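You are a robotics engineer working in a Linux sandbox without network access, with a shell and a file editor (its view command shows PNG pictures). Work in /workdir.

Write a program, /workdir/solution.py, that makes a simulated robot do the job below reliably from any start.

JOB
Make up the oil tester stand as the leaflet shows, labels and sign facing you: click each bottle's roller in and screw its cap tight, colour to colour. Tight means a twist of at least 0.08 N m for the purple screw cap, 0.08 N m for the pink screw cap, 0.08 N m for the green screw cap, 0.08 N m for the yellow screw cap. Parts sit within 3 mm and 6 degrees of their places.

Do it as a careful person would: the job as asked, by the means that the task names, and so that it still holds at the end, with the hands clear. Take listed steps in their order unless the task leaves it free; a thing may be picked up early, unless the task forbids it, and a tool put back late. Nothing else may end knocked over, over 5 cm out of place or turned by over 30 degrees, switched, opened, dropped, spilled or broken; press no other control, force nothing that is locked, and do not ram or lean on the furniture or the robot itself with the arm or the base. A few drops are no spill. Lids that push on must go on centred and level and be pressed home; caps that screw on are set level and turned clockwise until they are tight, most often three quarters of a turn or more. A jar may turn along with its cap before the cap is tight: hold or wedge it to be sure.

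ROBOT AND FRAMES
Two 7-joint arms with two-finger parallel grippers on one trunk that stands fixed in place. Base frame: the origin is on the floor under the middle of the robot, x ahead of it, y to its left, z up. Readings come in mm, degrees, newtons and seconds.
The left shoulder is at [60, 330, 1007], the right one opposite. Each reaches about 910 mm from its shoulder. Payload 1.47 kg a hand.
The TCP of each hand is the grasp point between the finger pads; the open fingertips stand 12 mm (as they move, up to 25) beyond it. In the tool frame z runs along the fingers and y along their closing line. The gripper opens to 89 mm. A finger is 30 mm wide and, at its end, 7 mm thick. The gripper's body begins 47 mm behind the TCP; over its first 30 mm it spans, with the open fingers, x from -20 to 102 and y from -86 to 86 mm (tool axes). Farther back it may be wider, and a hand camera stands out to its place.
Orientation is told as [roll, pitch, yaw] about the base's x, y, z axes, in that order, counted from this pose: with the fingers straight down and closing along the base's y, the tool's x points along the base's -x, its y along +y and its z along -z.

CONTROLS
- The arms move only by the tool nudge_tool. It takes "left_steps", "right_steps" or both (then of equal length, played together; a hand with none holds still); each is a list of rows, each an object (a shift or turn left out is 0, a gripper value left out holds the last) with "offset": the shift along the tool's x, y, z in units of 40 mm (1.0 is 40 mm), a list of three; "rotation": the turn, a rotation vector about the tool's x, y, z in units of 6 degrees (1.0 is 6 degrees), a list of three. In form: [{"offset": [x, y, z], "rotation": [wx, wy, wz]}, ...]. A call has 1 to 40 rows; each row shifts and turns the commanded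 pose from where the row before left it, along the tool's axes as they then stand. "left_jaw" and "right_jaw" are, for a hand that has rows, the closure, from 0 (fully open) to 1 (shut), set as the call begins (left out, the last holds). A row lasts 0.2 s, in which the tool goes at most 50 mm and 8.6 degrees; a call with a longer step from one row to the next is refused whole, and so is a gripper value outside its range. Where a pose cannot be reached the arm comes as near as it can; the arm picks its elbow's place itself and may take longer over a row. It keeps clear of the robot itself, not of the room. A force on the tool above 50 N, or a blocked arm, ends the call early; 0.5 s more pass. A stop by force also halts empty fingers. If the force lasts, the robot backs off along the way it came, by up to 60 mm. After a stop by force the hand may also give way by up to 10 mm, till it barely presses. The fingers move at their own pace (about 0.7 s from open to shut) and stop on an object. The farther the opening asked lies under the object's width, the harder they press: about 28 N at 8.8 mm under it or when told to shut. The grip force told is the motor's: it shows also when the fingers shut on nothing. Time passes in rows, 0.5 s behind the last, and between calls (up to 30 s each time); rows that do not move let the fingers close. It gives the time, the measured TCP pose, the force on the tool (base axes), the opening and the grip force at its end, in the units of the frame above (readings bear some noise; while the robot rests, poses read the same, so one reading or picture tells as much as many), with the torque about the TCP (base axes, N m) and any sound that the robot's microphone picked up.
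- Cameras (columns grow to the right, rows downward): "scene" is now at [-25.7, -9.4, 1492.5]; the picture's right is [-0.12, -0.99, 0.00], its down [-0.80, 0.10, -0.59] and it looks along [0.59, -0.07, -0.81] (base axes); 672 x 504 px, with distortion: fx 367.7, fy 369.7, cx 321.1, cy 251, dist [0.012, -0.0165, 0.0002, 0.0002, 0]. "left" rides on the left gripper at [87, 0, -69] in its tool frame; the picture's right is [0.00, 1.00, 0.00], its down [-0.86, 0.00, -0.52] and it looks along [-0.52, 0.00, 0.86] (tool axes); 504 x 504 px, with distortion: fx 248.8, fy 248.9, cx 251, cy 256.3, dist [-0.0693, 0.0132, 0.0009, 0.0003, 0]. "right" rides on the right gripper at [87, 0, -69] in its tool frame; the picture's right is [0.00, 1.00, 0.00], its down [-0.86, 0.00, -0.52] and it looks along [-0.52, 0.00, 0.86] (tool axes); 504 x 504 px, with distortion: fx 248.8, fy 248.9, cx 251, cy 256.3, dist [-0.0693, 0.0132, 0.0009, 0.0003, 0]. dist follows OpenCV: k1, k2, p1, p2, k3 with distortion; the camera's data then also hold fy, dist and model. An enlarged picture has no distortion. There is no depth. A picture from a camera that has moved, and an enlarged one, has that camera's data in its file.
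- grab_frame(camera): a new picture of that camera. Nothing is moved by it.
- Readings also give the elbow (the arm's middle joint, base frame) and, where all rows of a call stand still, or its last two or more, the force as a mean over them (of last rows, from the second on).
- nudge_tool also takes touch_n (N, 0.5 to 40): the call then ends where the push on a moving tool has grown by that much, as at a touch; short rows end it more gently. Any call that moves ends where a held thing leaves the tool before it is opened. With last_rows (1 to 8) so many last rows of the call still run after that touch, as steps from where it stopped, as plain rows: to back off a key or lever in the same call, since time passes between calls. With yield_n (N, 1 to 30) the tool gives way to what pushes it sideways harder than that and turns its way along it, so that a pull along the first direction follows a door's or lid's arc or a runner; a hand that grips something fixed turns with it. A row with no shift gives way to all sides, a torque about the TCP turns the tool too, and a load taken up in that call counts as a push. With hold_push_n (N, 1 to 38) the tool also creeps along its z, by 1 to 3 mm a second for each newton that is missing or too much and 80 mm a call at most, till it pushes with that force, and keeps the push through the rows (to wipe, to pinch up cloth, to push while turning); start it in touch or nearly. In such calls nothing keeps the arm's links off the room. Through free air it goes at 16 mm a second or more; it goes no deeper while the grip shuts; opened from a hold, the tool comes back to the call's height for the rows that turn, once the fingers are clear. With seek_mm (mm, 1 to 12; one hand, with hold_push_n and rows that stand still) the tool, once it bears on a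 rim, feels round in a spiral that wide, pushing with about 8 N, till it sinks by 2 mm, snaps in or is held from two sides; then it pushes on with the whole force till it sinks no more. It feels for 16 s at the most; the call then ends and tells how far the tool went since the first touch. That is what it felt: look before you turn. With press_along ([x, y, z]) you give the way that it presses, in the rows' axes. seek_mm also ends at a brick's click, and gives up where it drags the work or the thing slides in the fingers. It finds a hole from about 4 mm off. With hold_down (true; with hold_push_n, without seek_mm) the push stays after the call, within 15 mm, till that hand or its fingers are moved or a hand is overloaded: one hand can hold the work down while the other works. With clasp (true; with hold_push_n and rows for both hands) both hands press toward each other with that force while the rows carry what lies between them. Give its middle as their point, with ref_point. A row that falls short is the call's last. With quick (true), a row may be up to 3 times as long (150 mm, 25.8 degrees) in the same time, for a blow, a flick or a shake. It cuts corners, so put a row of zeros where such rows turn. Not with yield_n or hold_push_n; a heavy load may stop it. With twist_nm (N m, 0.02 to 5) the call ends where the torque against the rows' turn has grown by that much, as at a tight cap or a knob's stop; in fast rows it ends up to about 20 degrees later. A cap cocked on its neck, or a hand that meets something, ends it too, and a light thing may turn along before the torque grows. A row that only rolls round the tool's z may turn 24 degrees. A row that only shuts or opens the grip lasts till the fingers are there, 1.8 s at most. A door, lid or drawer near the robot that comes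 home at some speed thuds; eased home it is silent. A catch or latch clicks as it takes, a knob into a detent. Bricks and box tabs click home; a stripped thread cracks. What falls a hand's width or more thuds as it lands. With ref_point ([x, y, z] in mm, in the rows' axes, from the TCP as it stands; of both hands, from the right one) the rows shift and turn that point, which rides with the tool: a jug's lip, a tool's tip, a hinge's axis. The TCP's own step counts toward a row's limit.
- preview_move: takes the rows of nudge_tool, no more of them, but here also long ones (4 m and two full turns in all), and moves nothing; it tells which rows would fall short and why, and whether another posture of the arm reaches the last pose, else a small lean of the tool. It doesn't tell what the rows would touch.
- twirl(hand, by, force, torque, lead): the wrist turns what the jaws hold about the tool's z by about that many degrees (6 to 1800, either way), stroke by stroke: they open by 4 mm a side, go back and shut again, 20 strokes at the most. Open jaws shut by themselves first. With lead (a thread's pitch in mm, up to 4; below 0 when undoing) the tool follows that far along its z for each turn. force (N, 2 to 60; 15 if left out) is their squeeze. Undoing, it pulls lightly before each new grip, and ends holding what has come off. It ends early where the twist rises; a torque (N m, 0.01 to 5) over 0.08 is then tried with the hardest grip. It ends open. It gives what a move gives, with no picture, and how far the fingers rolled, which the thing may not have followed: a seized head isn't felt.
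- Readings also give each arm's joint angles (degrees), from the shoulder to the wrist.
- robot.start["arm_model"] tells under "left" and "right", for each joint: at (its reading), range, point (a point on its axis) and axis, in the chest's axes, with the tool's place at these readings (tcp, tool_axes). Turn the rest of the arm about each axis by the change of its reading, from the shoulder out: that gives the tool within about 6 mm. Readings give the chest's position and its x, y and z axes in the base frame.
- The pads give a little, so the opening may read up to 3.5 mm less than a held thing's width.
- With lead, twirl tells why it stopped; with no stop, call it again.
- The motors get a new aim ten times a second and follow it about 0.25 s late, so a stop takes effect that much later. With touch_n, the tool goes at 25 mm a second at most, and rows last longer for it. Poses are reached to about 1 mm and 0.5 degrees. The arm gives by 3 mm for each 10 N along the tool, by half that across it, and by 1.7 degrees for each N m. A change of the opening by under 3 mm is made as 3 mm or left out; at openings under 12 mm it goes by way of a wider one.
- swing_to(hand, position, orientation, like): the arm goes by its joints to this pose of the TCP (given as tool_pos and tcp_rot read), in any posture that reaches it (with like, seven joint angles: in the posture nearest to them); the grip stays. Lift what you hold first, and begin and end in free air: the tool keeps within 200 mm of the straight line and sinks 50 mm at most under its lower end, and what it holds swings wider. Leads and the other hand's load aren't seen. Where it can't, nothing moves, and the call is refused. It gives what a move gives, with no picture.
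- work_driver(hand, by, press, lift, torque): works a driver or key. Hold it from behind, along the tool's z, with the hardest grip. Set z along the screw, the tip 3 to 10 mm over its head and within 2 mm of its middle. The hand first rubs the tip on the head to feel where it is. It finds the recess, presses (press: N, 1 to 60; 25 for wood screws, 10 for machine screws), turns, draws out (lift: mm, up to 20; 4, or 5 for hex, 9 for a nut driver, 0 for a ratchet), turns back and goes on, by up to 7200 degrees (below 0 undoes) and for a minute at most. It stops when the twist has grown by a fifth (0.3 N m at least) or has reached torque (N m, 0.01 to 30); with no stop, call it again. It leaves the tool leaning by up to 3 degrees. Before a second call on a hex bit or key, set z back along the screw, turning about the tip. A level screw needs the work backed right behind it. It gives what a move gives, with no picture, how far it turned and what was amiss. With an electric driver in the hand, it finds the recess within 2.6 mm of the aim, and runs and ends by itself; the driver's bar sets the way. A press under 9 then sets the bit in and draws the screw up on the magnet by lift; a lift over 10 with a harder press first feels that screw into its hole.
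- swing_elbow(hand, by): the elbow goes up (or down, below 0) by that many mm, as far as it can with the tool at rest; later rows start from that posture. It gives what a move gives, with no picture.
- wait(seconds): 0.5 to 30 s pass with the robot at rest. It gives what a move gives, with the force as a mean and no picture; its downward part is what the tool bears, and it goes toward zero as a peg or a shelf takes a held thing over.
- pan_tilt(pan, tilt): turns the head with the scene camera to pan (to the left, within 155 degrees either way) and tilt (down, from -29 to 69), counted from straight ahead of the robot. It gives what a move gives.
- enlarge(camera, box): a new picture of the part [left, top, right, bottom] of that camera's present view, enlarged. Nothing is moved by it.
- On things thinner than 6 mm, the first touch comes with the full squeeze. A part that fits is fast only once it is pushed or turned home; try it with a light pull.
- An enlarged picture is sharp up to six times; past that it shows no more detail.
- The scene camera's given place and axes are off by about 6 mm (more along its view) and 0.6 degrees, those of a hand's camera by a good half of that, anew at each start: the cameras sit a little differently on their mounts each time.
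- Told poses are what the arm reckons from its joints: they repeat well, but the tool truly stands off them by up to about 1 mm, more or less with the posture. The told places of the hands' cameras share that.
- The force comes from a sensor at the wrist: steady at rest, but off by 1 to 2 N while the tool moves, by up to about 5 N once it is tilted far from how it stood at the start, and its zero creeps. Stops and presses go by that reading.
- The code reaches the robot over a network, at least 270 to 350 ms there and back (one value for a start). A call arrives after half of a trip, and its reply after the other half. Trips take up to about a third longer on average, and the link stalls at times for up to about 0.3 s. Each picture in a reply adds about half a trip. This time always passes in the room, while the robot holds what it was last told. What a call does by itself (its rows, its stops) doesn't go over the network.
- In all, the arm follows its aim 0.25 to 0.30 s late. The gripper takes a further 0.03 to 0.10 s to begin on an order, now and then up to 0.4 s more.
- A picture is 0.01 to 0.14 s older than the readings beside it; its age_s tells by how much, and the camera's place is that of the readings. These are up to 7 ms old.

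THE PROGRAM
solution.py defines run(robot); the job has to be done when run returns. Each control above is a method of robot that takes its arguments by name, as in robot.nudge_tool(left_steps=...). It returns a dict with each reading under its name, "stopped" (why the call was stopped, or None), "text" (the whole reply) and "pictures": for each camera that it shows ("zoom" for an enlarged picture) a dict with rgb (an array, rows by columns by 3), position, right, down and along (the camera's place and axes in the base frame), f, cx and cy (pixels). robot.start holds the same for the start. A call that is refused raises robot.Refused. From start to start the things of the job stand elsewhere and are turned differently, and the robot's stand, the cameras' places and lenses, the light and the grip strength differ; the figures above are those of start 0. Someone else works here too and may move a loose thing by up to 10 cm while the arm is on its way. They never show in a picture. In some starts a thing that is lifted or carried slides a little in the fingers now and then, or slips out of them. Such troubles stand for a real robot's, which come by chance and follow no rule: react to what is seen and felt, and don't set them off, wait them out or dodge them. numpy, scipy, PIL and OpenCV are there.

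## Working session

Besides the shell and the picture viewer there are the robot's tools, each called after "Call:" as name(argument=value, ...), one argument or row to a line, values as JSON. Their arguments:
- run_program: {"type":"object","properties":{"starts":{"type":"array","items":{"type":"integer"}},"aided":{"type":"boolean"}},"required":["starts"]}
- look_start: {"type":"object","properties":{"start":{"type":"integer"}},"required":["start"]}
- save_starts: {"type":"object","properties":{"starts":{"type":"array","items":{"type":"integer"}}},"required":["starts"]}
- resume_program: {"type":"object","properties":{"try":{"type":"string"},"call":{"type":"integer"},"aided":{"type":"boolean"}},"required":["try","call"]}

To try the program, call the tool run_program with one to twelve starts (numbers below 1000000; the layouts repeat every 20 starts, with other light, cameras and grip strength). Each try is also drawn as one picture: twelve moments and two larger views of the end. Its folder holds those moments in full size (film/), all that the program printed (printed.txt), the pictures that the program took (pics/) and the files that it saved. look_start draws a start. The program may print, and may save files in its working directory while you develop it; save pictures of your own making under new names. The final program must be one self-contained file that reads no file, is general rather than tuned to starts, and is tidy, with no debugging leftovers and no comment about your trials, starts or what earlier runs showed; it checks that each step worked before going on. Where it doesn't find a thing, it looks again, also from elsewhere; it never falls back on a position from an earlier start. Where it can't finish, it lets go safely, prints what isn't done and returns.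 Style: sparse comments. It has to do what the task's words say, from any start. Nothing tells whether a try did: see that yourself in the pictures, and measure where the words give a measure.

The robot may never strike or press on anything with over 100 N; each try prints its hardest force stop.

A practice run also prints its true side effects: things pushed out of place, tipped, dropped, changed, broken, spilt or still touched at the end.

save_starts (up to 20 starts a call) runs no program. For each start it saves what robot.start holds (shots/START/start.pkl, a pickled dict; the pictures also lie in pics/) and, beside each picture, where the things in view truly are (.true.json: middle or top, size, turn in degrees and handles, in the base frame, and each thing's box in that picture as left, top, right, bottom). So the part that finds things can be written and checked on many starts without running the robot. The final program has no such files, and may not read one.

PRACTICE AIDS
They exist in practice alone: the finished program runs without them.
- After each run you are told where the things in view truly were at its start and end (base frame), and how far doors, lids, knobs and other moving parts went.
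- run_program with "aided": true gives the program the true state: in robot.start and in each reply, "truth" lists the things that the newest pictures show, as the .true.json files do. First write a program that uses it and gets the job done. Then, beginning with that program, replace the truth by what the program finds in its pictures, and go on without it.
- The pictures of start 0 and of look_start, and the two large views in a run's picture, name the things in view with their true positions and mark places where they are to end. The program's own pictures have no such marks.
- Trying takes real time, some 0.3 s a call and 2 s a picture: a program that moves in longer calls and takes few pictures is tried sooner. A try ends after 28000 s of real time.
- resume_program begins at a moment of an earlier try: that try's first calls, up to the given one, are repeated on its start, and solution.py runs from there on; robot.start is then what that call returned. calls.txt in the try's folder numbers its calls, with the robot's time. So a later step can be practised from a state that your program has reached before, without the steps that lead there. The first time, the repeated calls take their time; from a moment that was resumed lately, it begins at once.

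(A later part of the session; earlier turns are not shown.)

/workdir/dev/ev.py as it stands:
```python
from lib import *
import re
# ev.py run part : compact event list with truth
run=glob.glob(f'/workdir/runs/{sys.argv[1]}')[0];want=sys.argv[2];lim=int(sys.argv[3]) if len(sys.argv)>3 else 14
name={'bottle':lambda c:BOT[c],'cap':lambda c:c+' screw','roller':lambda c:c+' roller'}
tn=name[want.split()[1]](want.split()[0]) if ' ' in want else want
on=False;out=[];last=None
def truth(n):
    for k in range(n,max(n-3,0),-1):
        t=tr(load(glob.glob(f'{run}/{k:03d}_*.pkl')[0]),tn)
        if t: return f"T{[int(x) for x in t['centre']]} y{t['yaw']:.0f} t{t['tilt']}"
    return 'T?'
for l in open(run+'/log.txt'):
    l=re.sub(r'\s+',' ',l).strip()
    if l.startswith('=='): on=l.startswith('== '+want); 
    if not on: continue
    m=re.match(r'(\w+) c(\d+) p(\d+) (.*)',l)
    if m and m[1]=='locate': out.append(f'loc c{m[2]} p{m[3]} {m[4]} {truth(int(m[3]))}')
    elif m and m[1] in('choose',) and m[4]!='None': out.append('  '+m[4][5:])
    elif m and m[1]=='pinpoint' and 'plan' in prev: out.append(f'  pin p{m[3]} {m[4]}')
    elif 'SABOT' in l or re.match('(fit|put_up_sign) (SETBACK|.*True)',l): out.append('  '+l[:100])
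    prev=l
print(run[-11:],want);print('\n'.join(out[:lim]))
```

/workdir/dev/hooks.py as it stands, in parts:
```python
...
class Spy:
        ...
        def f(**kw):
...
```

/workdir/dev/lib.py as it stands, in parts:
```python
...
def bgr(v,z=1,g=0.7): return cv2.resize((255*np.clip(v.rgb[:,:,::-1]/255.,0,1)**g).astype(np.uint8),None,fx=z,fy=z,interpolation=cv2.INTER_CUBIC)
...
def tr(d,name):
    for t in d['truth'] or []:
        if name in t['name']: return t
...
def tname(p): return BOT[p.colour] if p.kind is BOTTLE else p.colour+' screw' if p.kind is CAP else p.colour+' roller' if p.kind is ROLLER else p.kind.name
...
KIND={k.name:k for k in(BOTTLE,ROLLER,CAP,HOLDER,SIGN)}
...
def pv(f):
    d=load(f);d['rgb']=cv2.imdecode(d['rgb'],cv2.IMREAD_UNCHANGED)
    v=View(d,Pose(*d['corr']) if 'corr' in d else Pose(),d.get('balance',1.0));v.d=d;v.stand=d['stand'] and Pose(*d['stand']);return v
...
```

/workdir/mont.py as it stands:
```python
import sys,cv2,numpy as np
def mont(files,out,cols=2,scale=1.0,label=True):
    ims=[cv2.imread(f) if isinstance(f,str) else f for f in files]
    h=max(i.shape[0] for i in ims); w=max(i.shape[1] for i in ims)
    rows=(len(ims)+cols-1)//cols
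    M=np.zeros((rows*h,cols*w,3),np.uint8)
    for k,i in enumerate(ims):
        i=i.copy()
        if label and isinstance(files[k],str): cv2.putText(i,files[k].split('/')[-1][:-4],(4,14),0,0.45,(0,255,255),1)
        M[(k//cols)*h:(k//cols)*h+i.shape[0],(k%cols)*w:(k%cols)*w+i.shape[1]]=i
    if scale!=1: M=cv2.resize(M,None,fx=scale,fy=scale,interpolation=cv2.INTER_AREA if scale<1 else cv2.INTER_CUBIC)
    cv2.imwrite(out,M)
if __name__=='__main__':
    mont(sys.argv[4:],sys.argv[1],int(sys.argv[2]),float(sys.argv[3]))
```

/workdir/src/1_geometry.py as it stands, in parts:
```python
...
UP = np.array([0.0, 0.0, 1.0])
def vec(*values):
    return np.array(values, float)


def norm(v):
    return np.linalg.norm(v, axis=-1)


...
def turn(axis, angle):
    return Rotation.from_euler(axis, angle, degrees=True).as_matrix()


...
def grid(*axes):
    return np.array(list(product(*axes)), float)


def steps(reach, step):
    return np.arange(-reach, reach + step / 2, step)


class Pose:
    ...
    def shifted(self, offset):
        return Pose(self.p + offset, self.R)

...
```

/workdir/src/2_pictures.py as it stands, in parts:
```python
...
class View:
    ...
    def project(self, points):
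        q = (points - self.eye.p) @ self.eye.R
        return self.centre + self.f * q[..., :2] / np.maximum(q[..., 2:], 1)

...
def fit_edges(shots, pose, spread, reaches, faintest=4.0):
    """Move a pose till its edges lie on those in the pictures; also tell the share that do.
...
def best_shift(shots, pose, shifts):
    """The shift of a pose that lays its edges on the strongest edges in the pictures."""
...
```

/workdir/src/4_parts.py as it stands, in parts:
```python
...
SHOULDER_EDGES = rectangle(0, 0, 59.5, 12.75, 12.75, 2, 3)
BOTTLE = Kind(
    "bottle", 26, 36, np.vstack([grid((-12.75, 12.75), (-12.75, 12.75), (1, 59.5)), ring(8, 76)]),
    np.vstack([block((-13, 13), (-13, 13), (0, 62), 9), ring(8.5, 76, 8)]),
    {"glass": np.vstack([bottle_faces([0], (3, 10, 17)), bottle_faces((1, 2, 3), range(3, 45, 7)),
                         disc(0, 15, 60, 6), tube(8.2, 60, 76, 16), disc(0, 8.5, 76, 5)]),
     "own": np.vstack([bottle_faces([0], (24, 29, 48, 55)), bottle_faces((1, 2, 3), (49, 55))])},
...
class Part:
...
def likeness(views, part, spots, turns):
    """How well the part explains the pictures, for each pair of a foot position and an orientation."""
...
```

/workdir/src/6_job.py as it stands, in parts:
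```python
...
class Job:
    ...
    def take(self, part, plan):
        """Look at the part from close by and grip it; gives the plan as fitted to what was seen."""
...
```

```bash
cd /workdir/dev; python3 ev.py 035_start42 "holder" 16 | cut -c1-130; python3 ev.py 035_start43 "holder" 14 | cut -c1-130;  python3 ev.py 035_start46 "pink bottle" 13 | cut -c1-130; grep -E '^c5[3-6] ' ../runs/035_start47/moves.txt | cut -c1-135
```

```text
035_start42 holder
loc c833 p133 P[ 832. -229.1 763.8] yaw-28.6 axis[ 53.1 -21.5 0. ] T[873, -246, 757] y-140 t100
  right h30 pick[-22. 35.] place[90. 35.] spot[ 615.2 -101.6 763.8] open46
  pin p134 P[ 837.3 -229.8 763.8] yaw-43.3 axis[ 52.8 -22.3 0. ]
loc c852 p136 P[ 618.2 -103.6 763.8] yaw69.7 axis[ 0. 57.3 0. ] T[617, -66, 764] y-2 t90
  right h33 pick[ 90. -30.] place[90. 60.] spot[615.6 -77. 748.8] open46
  pin p137 P[ 614.4 -104.1 763.8] yaw21.5 axis[ 2.1 57.3 0. ]
loc c895 p147 P[619.6 -80. 739.8] yaw90.0 axis[ 0. -0. 57.3] T[616, -77, 788] y75 t0
  right h40 pick[ 0. 35.] place[75. 35.] spot[ 733. -105. 764.8] open48
  pin p148 P[615.8 -75.8 739.8] yaw90.0 axis[ 0. -0. 57.3]
  SABOTAGE holder up 57
  fit SETBACK DROP
loc c919 p150 P[612. -94.3 763.8] yaw-67.1 axis[-23.3 -52.3 0. ] T[596, -132, 764] y-20 t90
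  right h30 pick[66. 10.] place[-90. 10.] spot[ 615.5 -101.7 763.8] open46
  pin p151 P[608.7 -94. 763.8] yaw70.6 axis[-19.4 -53.9 -0. ]
loc c940 p153 P[612.7 -99. 763.8] yaw45.1 axis[-2. 57.3 0. ] T[610, -62, 764] y180 t90
  right h33 pick[ 92. -30.] place[90. 60.] spot[615.6 -76.7 748.8] open46
035_start43 holder
loc c810 p132 P[ 803.5 -233.9 749.8] yaw0.0 axis[ 0. 0. 57.3] T[803, -235, 788] y0 t0
  right h40 pick[ 0. 35.] place[74.8 35. ] spot[ 733.9 -107.7 765.8] open48
  pin p133 P[ 802.9 -234.5 749.8] yaw0.0 axis[ 0. -0. 57.3]
  SABOTAGE holder up 53
  fit SETBACK DROP
loc c832 p135 P[ 786.1 -221.7 764.8] yaw148.3 axis[-45.2 35.3 0. ] T[754, -198, 764] y52 t90
  right h30 pick[-38. 10.] place[-90. 10.] spot[617.6 26.1 764.8] open46
  pin p136 P[ 784.3 -221.7 764.8] yaw-32.6 axis[-45.3 35.1 -0. ]
loc c855 p138 P[616.6 24.1 764.8] yaw-84.8 axis[ 0. 57.3 -0. ] T[617, 65, 764] y0 t90
  left h30 pick[90. 10.] place[-90. 10.] spot[618.2 125.1 764.8] open46
  pin p139 P[616.8 26.8 764.8] yaw-92.0 axis[ 0. 57.3 -0. ]
loc c876 p141 P[642.4 126.3 755.8] yaw-43.1 axis[ 0. -57.3 0. ] T[643, 88, 764] y0 t90
  left h38 pick[90. 10.] place[90. 10.] spot[618.4 125.2 764.8] open46
  pin p142 P[643.3 128.2 755.8] yaw-86.5 axis[ -0.2 -57.3 0. ]
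035_start46 pink bottle
loc c242 p58 P[ 734.1 -274.3 748.8] yaw-19.0 axis[ 0. 0. 57.3] T[735, -275, 787] y-112 t0
  right h48 pick[-19. 31.] place[ 0.2 31. ] spot[717.6 67.6 758.8] open40
  pin p59 P[ 734.7 -274.7 748.8] yaw-22.0 axis[ 0. 0. 57.3]
  SABOTAGE pink bottle up 36
  fit SETBACK DROP
loc c262 p61 P[ 740.3 -312.4 761.8] yaw18.6 axis[-48.6 -30.4 0. ] T[710, -333, 759] y-56 t98
  right h40 pick[32. 10.] place[-90. 10.] spot[613.6 14. 761.8] open42
  pin p62 P[ 742.1 -313.9 761.8] yaw-148.9 axis[-48.9 -29.9 -0. ]
  fit SETBACK the grip missed
loc c276 p64 P[ 740.3 -313.4 761.8] yaw18.6 axis[-48.6 -30.4 0. ] T[710, -333, 759] y-56 t98
  right h40 pick[32. 10.] place[-90. 10.] spot[613.9 14.5 761.8] open42
  pin p65 P[ 742.6 -314.8 761.8] yaw-148.9 axis[-48.8 -30. -0. ]
  fit SETBACK the grip missed
c53 r purple-bottle move<rise<fit [ 726.  -201.4  822.2] [14 31  0] S486 J [ 11  36   0 106   8   7 -11] E [ 269 -288 1215] w 26.0
c54 r purple-bottle move<travel<fit [ 727.6 -203.2  848.6] [14 23 12] S519 J [  0  35  10  96  16  28 -17] E [ 272 -321 1216] w 26.0
c55 r purple-bottle set_width<travel<fit [ 727.5 -203.   848.5] [14 23 11] S519 J [  0  35  10  96  16  28 -17] E [ 272 -321 1216] w 40
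c56 r purple-bottle set_width<travel<fit [ 727.3 -202.9  848.4] [14 23 12] S519 J [  0  35  10  97  16  28 -17] E [ 272 -321 1216] w 0.
```

```bash
cd /workdir/dev; cat > v4.py <<'E'
from lib import *
def first(run,tag,k=0): return sorted(glob.glob(f'/workdir/runs/{run}/*{tag}.pkl'))[k]
F=[first('035_start46','holder_survey',0),first('035_start46','green-bottle_survey',-12),first('035_start46','pink-bottle_take',-1),first('035_start47','green-bottle_survey',-2),first('035_start44','purple-bottle_survey',2),first('035_start40','holder_survey',-1)]
F[1]=first('035_start46','green-bottle_survey',2)
print([f[14:] for f in F])
ims=[cv2.resize(bgr(pv(f),1,.8),(440,440)) for f in F]
cv2.imwrite('/tmp/a.png',np.vstack([np.hstack(ims[:3]),np.hstack(ims[3:])]))
E
python3 v4.py
```

```text
['035_start46/224_holder_survey.pkl', '035_start46/096_green-bottle_survey.pkl', '035_start46/092_pink-bottle_take.pkl', '035_start47/066_green-bottle_survey.pkl', '035_start44/019_purple-bottle_survey.pkl', '035_start40/295_holder_survey.pkl']
```

View /tmp/a.png

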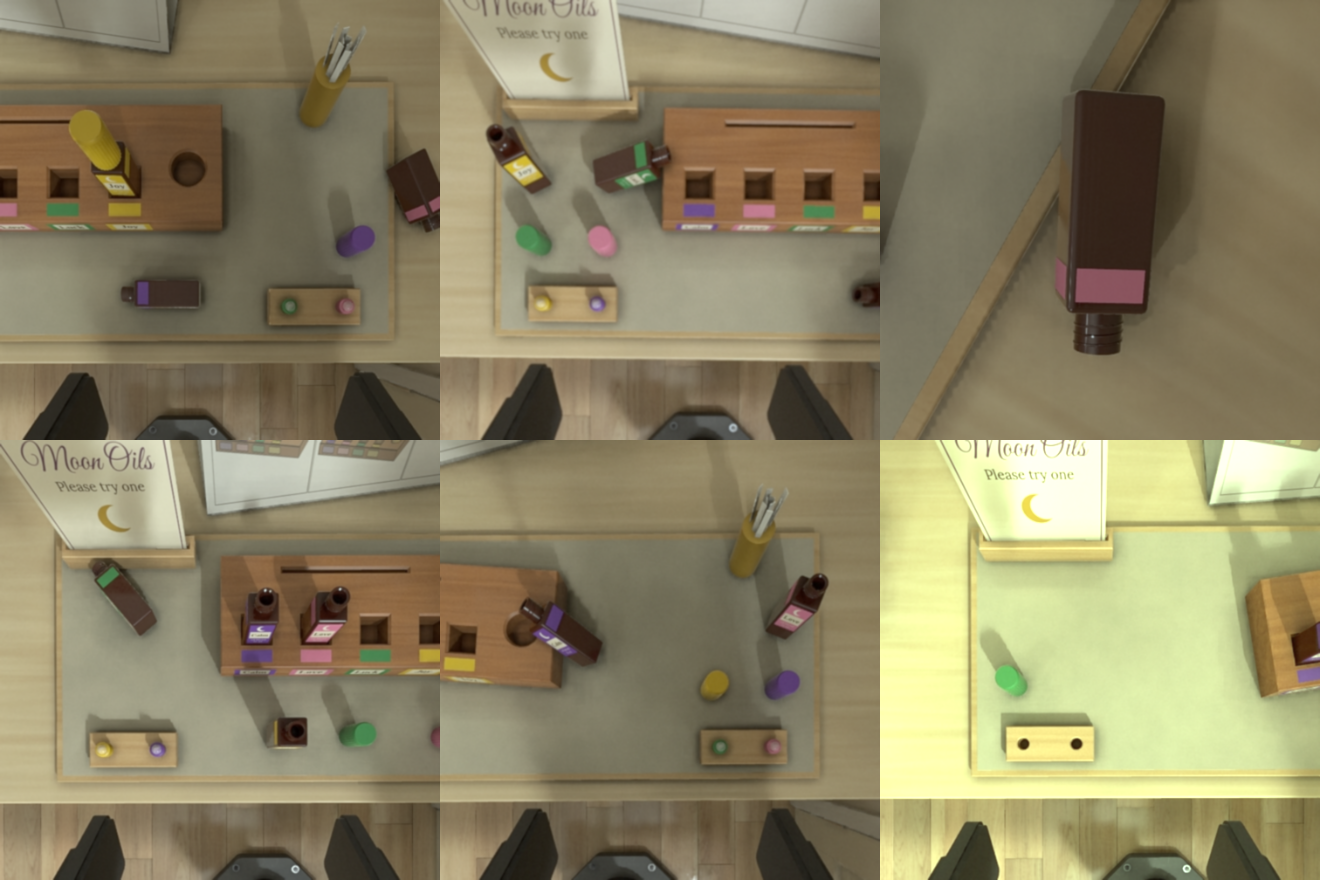

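```bash
cd /workdir/dev; grep -A5 -m1 '== holder' ../runs/034_start27/log.txt | cut -c1-150;grep -A6 -m1 '== holder' ../runs/034_start31/log.txt | cut -c1-150; cat > v5.py <<'E'
from lib import *
from multiprocessing import Pool
def one(f):
    name=f.split('/')[-1].split('_')[1];kind=KIND[name.split('-')[-1]];part=Part(kind,name.split('-')[0] if '-' in name else 'yellow')
    v=pv(f);t=tr(v.d,tname(part))
    if not t or t['tilt']>2: return
    z=v.stand.p[2]+t['foot_top_z'][0]-779
    g=Pose((*t['centre'][:2],z),turn('z',t['yaw']+90 if kind is BOTTLE else 0))
    if norm(v.project(g(kind.middle*UP))-252)>60: return
    out=[]
    for dz in (0,-9):
        p=g.shifted((1.5,-1.5,dz));edges=SHOULDER_EDGES if kind is BOTTLE else kind.edges;shots=[(v,v.tone,edges)]
        p=best_shift(shots,p,grid(steps(6,.5),steps(6,.5),[0]));p,share=fit_edges(shots,p,vec(2,2,1,0,0,6*(kind is BOTTLE)),(2,1.2,.7,.5));out.append(share)
        if not dz: l=likeness([v],part,p.p[None],p.R[None])[0];e=norm((p.p-g.p)[:2])
    return kind.name,f[14:],*out,l,e
if __name__=='__main__':
    F=sorted(glob.glob('/workdir/runs/034_*/*take.pkl'))
    with Pool(2) as P: R=[r for r in P.map(one,F) if r]
    for k in KIND:
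        A=np.array([r[2:] for r in R if r[0]==k])
        if len(A): print(k,len(A),'share',np.percentile(A[:,0],[0,10,50]),'low',np.percentile(A[:,1],[50,100]),'like',np.percentile(A[:,2],[0,10,50]),'err',A[:,3].max())
E
python3 v5.py
```

```text
== holder t 1443.0 stand P[738.8   9.8 778.8] yaw-0.4 axis[ 0.   0.  57.3]
  survey c772 p122   {'siS': [810, 255, 751], 'hoH': [803, -235, 749]}
  locate c772 p122 P[ 802.6 -235.3  748.8] yaw0.0 axis[ 0.   0.  57.3] 
  choose c772 p122 plan right h40 pick[ 0. 35.] place[74.7 35. ] spot[ 734.  -108.   764.8] open48 
  pinpoint c774 p123 P[ 802.7 -235.   748.8] yaw0.0 axis[-0.   0.  57.3] 
  is_there c774 p123 False 
== holder t 1225.6 stand P[737.3   9.8 777.8] yaw-0.3 axis[ 0.  -0.  57.3]
  survey c597 p92   {'siS': [809, 255, 750], 'hoH': [802, -234, 748]}
  locate c597 p92 P[ 802.1 -234.2  747.8] yaw0.0 axis[ 0.   0.  57.3] 
  choose c597 p92 plan right h40 pick[ 0. 35.] place[74.7 35. ] spot[ 731.  -107.8  763.8] open48 
  pinpoint c599 p93 P[ 801.4 -234.9  747.8] yaw-0.0 axis[ 0.  -0.  57.3] 
  is_there c599 p93 False 
  fit SETBACK it has moved
bottle 50 share [0.92 1.   1.  ] low [0.35 0.85] like [0.63 0.71 0.81] err 1.452214317788347
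roller 48 share [0.74 0.95 0.99] low [0.29 0.52] like [0.99 0.99 0.99] err 1.5494157745043646
cap 52 share [0.42 0.48 0.91] low [0.58 0.64] like [0.96 0.97 0.99] err 2.3713738413328933
holder 14 share [0.9  0.92 0.97] low [0.63 0.87] like [0.25 0.27 0.32] err 1.1736910571821242
```

```bash
cd /workdir && ls && cat build.sh && wc -l src/*
```

```text
__pycache__
build.sh
dev
mont.py
pics
runs
shots
show.py
solution.py
src
start0
#!/bin/bash
# build.sh            -> final program;  build.sh dev [extra files] -> with dev hooks
cd /workdir
if [ "$1" = dev ]; then shift; cat src/*.py dev/hooks.py "$@" > solution.py; else cat src/*.py > solution.py; fi
python3 -m py_compile solution.py && wc -l solution.py
  102 src/1_geometry.py
  142 src/2_pictures.py
   81 src/3_calib.py
  223 src/4_parts.py
  203 src/5_arm.py
  676 src/6_job.py
 1427 total
```

```bash
cd /workdir && cat src/1_geometry.py src/2_pictures.py src/3_calib.py
```

```text
"""Make up the oil tester stand: bottles, rollers, caps, scent strip holder, sign."""
from collections import Counter
from contextlib import suppress
from dataclasses import dataclass, replace
from functools import cached_property
from itertools import product

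import cv2
import numpy as np
from scipy.spatial.distance import cdist
from scipy.spatial.transform import Rotation

# Lengths are in mm, angles in degrees, forces in N.

# ---------------------------------------------------------------- geometry

UP = np.array([0.0, 0.0, 1.0])


def vec(*values):
    return np.array(values, float)


def norm(v):
    return np.linalg.norm(v, axis=-1)


def wrap(angle, period=360):
    return (angle + period / 2) % period - period / 2


def turn(axis, angle):
    return Rotation.from_euler(axis, angle, degrees=True).as_matrix()


def heading(yaw):
    return turn("z", yaw)[:, 0]


def bearing(v):
    return float(np.degrees(np.arctan2(v[1], v[0])))


def grid(*axes):
    return np.array(list(product(*axes)), float)


def steps(reach, step):
    return np.arange(-reach, reach + step / 2, step)


class Pose:
    def __init__(self, p=(0, 0, 0), R=np.eye(3)):
        self.p, self.R = np.array(p, float), R

    def __call__(self, points):
        return np.asarray(points, float) @ self.R.T + self.p

    def __matmul__(self, other):
        return Pose(self(other.p), self.R @ other.R)

    def inverse(self):
        return Pose(-self.p @ self.R, self.R.T)

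    def shifted(self, offset):
        return Pose(self.p + offset, self.R)

    @property
    def yaw(self):
        return bearing(self.R[:, 0])


def line(a, b, n):
    """Edge samples: n pairs of a point and one a little farther along."""
    a, b = vec(*a), vec(*b)
    points = np.linspace(a, b, n)
    return np.stack([points, points + 0.1 * (b - a) / norm(b - a)], 1)


def rectangle(x, y, z, half_x, half_y, spacing=3.0, corner=1.5):
    sides = []
    for k in (1, -1):
        ends = k * vec(half_x - corner, half_y - corner)
        sides.append(line((-ends[0], -k * half_y, 0), (ends[0], -k * half_y, 0), int(2 * half_x / spacing)))
        sides.append(line((k * half_x, -ends[1], 0), (k * half_x, ends[1], 0), int(2 * half_y / spacing)))
    return np.vstack(sides) + vec(x, y, z)


def ring(radius, z, n=16):
    angles = np.arange(n) * 2 * np.pi / n
    return np.c_[radius * np.cos(angles), radius * np.sin(angles), np.full(n, z)]


def circle(radius, z, n=48):
    points = ring(radius, z, n)
    return np.stack([points, points + 0.1 * np.cross(UP, points) / radius], 1)


def block(xs, ys, zs, spacing):
    """Points that fill a box."""
    return grid(*(np.linspace(a, b, int(np.ceil((b - a) / spacing)) + 1) for a, b in (xs, ys, zs)))


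# ---------------------------------------------------------------- pictures

def ramp(x, zero, one):
    return np.clip((x - zero) / (one - zero), 0, 1)


def sample(image, uv, border=cv2.BORDER_REPLICATE):
    flat = np.float32(uv).reshape(-1, 2)
    maps = np.pad(flat, ((0, -len(flat) % 1024), (0, 0))).reshape(-1, 1024, 2)
    values = cv2.remap(image, maps, None, cv2.INTER_LINEAR, borderMode=border)
    return values.reshape(-1, *image.shape[2:])[:len(flat)].reshape(*uv.shape[:-1], *image.shape[2:])


class View:
    """An enlarged (pinhole) picture with the pose of its camera."""

    def __init__(self, picture, correction=Pose(), balance=1.0):
        axes = np.c_[picture["right"], picture["down"], picture["along"]]
        self.eye = Pose(picture["position"], Rotation.from_matrix(axes).as_matrix()) @ correction
        self.f, self.centre = picture["f"], vec(picture["cx"], picture["cy"])
        self.rgb = cv2.GaussianBlur(np.float32(picture["rgb"] * balance), (0, 0), 0.8)

    def project(self, points):
        q = (points - self.eye.p) @ self.eye.R
        return self.centre + self.f * q[..., :2] / np.maximum(q[..., 2:], 1)

    def unproject(self, uv, z):
        ray = self.eye.R @ np.r_[(uv - self.centre) / self.f, 1]
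        return self.eye.p + ray * (z - self.eye.p[2]) / ray[2]

    def scale(self, point):
        return self.f / ((point - self.eye.p) @ self.eye.R[:, 2])

    def shows(self, uv, margin=3):
        return np.all((uv > margin) & (uv < vec(*self.rgb.shape[1::-1]) - 1 - margin), -1)

    @cached_property
    def tone(self):
        return np.sqrt(self.rgb) * 16

    @cached_property
    def shades(self):
        """For each shade, how well each pixel shows it (0 to 1)."""
        hue, saturation, value = cv2.split(cv2.cvtColor(self.rgb / 255, cv2.COLOR_RGB2HSV))
        small = cv2.resize(np.uint8(np.clip(value, 0.02, 1) * 255), None, fx=0.25, fy=0.25, interpolation=cv2.INTER_AREA)
        surroundings = cv2.medianBlur(small, min(int(self.f / 8) | 1, 125)) / np.float32(255)
        light = value / cv2.resize(surroundings, value.shape[::-1])
        grain = self.f / 160
        detail = cv2.GaussianBlur(abs(light - cv2.GaussianBlur(light, (0, 0), grain)), (0, 0), grain)

        def near(centre, full, none):
            return ramp(abs(wrap(hue - centre)), none, full)

        shades = {
            "purple": near(275, 35, 60) * ramp(saturation, 0.08, 0.2),
            "pink": near(350, 20, 32) * ramp(saturation, 0.15, 0.27) * ramp(light, 0.45, 0.6),
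            "green": near(125, 45, 60) * ramp(saturation, 0.15, 0.28),
            "yellow": near(48, 8, 13) * ramp(saturation, 0.52, 0.66),
            "busy": ramp(detail, 0.02, 0.06) * ramp(saturation, 0.5, 0.35),
            "blank": ramp(detail, 0.05, 0.02) * ramp(saturation, 0.3, 0.22) * ramp(light, 0.6, 1.0),
        }
        dark = np.maximum(near(10, 25, 38) * ramp(light, 0.66, 0.48), ramp(light, 0.36, 0.26))
        shades["glass"] = dark * (1 - shades["purple"]) * (1 - shades["green"]) * (1 - shades["yellow"])
        return shades

    def explain(self, points):
        """Play down the pixels that the hull of these points accounts for."""
        mask = np.zeros(self.rgb.shape[:2], np.uint8)
        cv2.fillConvexPoly(mask, cv2.convexHull(np.int32(self.project(points).clip(-9999, 9999).round())), 1)
        mask = cv2.dilate(mask, np.ones((5, 5), np.uint8)) > 0
        for shade in self.shades.values():
            shade[mask] = np.minimum(shade[mask], 0.25)


def find_edges(image, uv, normals, reach):
    """Offset and strength of the best edge along each normal; in a one-channel image only rising ones count."""
    offsets = steps(np.ceil(reach) + 1, 0.5)
    along = normals[:, ::-1] * vec(-1, 1)
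    spots = uv[:, None, None] + offsets[:, None, None] * normals[:, None, None] + vec(-2, 0, 2)[:, None] * along[:, None, None]
    profile = sample(image, spots).mean(2)
    slope = profile[:, 2:] - profile[:, :-2]
    slope, offsets = slope if image.ndim == 2 else norm(slope), offsets[1:-1]
    inner = slope[:, 1:-1]
    peaks = np.where((inner >= slope[:, :-2]) & (inner >= slope[:, 2:]), inner, 0)
    best = np.argmax(peaks * np.exp(-0.5 * (offsets[1:-1] / reach) ** 2), 1)
    rows = np.arange(len(best))
    before, top, after = slope[rows, best], slope[rows, best + 1], slope[rows, best + 2]
    fine = 0.25 * (after - before) / np.maximum(2 * top - before - after, 1e-3)
    return offsets[best + 1] + np.clip(fine, -0.5, 0.5), peaks[rows, best]


def project_edges(view, edges):
    uv = view.project(edges)
    along = uv[:, 1] - uv[:, 0]
    return uv[:, 0], along[:, ::-1] * vec(-1, 1) / np.maximum(norm(along), 1e-9)[:, None]


def fit_edges(shots, pose, spread, reaches, faintest=4.0):
    """Move a pose till its edges lie on those in the pictures; also tell the share that do.

    Each shot is (view, image, edges); spread gives how far each shift and turn may be off.
    """
    start, x = pose, np.zeros(6)
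    prior = np.diag(1 / np.maximum(spread, 1e-4) ** 2)

    def moved(x):
        return Pose(start.p + x[:3], Rotation.from_rotvec(x[3:], degrees=True).as_matrix() @ start.R)

    for reach in reaches:
        slopes, gaps, count = [], [], 0
        for view, image, edges in shots:
            edges = edges(view, pose) if callable(edges) else edges
            uv, normals = project_edges(view, pose(edges))
            scale = view.scale(pose(edges[:, 0].mean(0)))
            offset, strength = find_edges(image, uv, normals, max(1.5, reach * scale))
            shown = view.shows(uv)
            keep = shown & (strength > faintest)
            count += shown.sum()
            nudged = [view.project(moved(x + 0.01 * e)(edges[:, 0])) for e in np.eye(6)]
            slopes.append(np.stack([((n - uv) * normals).sum(1) / 0.01 for n in nudged], 1)[keep] / scale)
            gaps.append(offset[keep] / scale)
        slopes, gaps, change = np.vstack(slopes), np.concatenate(gaps), np.zeros(6)
        for width in (1.0, 0.6, 0.35, 0.25, 0.25):
            weighted = slopes.T / (1 + ((gaps - slopes @ change) / (width * reach)) ** 2) / 0.3 ** 2
            change = np.linalg.solve(weighted @ slopes + prior, weighted @ gaps - prior @ x)
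        x = x + change
        pose = moved(x)
    return pose, np.sum(abs(gaps - slopes @ change) < 0.7 * reaches[-1]) / max(count, 1)


def best_shift(shots, pose, shifts):
    """The shift of a pose that lays its edges on the strongest edges in the pictures."""
    total = 0
    for view, image, edges in shots:
        edges = pose(edges(view, pose) if callable(edges) else edges)
        normals = project_edges(view, edges)[1] * max(1.0, 0.4 * view.scale(edges[:, 0].mean(0)))
        uv = view.project(edges[:, 0] + shifts[:, None])
        rise = sample(image, uv + normals) - sample(image, uv - normals)
        total = total + np.tanh((rise if image.ndim == 2 else norm(rise)) / 20).sum(1)
    return pose.shifted(shifts[np.argmax(total)])


# ---------------------------------------------------------------- hand camera

# Outline of a finger: ends of each edge as (tool x, outward from the pad, tool z from the tip) and its samples.
FINGER_EDGES = (
    ((10, 0, -1.56), (-10, 0, -1.56), 14),
    ((-14.54, 0, -7), (-14.54, 0, -22), 12),
    ((15.96, 6.88, -18), (15.96, 6.88, -5), 14),
    ((15.53, 6, -2.26), (15.53, 3, -2.26), 5),
    ((7.88, 13.86, -30), (7.88, 13.86, -13), 12),
)


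def fingertip(width):
    """How far the fingertips stand beyond the TCP at this opening."""
    return np.sqrt(55 ** 2 - (width / 2 - 9) ** 2) - 29.9


def finger_edges(width, side):
    edges = [line(a, b, n) if side > 0 else line(b, a, n) for a, b, n in FINGER_EDGES]
    return (np.vstack(edges) + vec(0, width / 2, fingertip(width))) * vec(1, side, 1)


def camera_correction(pictures, mount):
    """How the camera truly sits, from (view, opening, side) pictures of the fingers."""
    shots = []
    for view, width, side in pictures:
        view.eye = Pose()
        shots.append((view, view.tone.mean(2), mount.inverse()(finger_edges(width, side))))
    pose = best_shift(shots, Pose(), grid(steps(9, 0.75), steps(9, 0.75), steps(12, 1.5)))
    pose, share = fit_edges(shots, pose, vec(4, 4, 6, 0.3, 0.3, 0.3), (2, 1.2, 0.8, 0.5, 0.4, 0.4))
    return pose.inverse(), share


# ---------------------------------------------------------------- the stand

# The stand's frame lies in the middle of its top, x away from the robot.
COLOURS = ("purple", "pink", "green", "yellow")
STAND_HEIGHT = 30
BOARD_HEIGHT = 9
PATCH = {colour: vec(-44, 115 - 58 * k, 0) for k, colour in enumerate(COLOURS)}
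SOCKET = {colour: vec(-18, 115 - 58 * k, -20) for k, colour in enumerate(COLOURS)}
HOLE = vec(-5, -118, -14)
SLOT = vec(40, 28, -16)
PATCH_EDGES = np.vstack([rectangle(*p, 6, 15) for p in PATCH.values()])
SOCKET_EDGES = {colour: rectangle(x, y, -2, 13.5, 13.5) for colour, (x, y, _) in SOCKET.items()}
HOLE_EDGES = circle(16, -2, 40) + HOLE * (1, 1, 0)
SLOT_EDGES = rectangle(*SLOT[:2], -2, 1.5, 61.4, 4, 1.3)
STAND_BODY = block((-55, 55), (-150, 150), (-STAND_HEIGHT, 0), 10)


def white_balance(view, stand):
    """Gains that give the stand's four colour patches their usual mean colour."""
    spots = [stand(p + grid(steps(3, 3), steps(9, 3), [0])) for p in PATCH.values()]
    return vec(118, 100, 82) / np.mean([np.median(sample(view.rgb, view.project(s)), 0) for s in spots], 0)


def fit_stand(view, guess, doubt, filled=()):
    """The stand's pose near a guess whose height is in this much doubt; filled sockets don't count."""
    edges = [PATCH_EDGES, HOLE_EDGES, *(e for colour, e in SOCKET_EDGES.items() if colour not in filled)]
    edges = np.vstack(edges if filled else edges + [SLOT_EDGES])
    return fit_edges([(view, view.tone, edges)], guess, vec(5, 5, doubt, 0, 0, 3), (2.5, 1.5, 0.8, 0.8))


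def find_stand(view, level=None, filled=()):
    """The stand's pose from its purple and green patches, or None."""
    def blobs(colour):
        _, _, stats, centres = cv2.connectedComponentsWithStats(np.uint8(view.shades[colour] > 0.5))
        return [view.unproject(c, view.eye.p[2] - 1) - view.eye.p for c in centres[1:][stats[1:, 4] > 20]]

    best, best_share = None, 0.4
    for purple, green in product(blobs("purple"), blobs("green")):
        depth = norm(PATCH["purple"] - PATCH["green"]) / max(norm(purple - green), 1e-6)
        yaw = wrap(bearing(purple - green) - 90)
        if 100 < depth < 1000 and abs(yaw) < 50:
            R = turn("z", yaw)
            depth, doubt = (view.eye.p[2] - level, 0) if level else (depth, 5)
            pose, share = fit_stand(view, Pose(view.eye.p + depth * purple - R @ PATCH["purple"], R), doubt, filled)
            if share > best_share:
                best, best_share = pose, share
    return best
```

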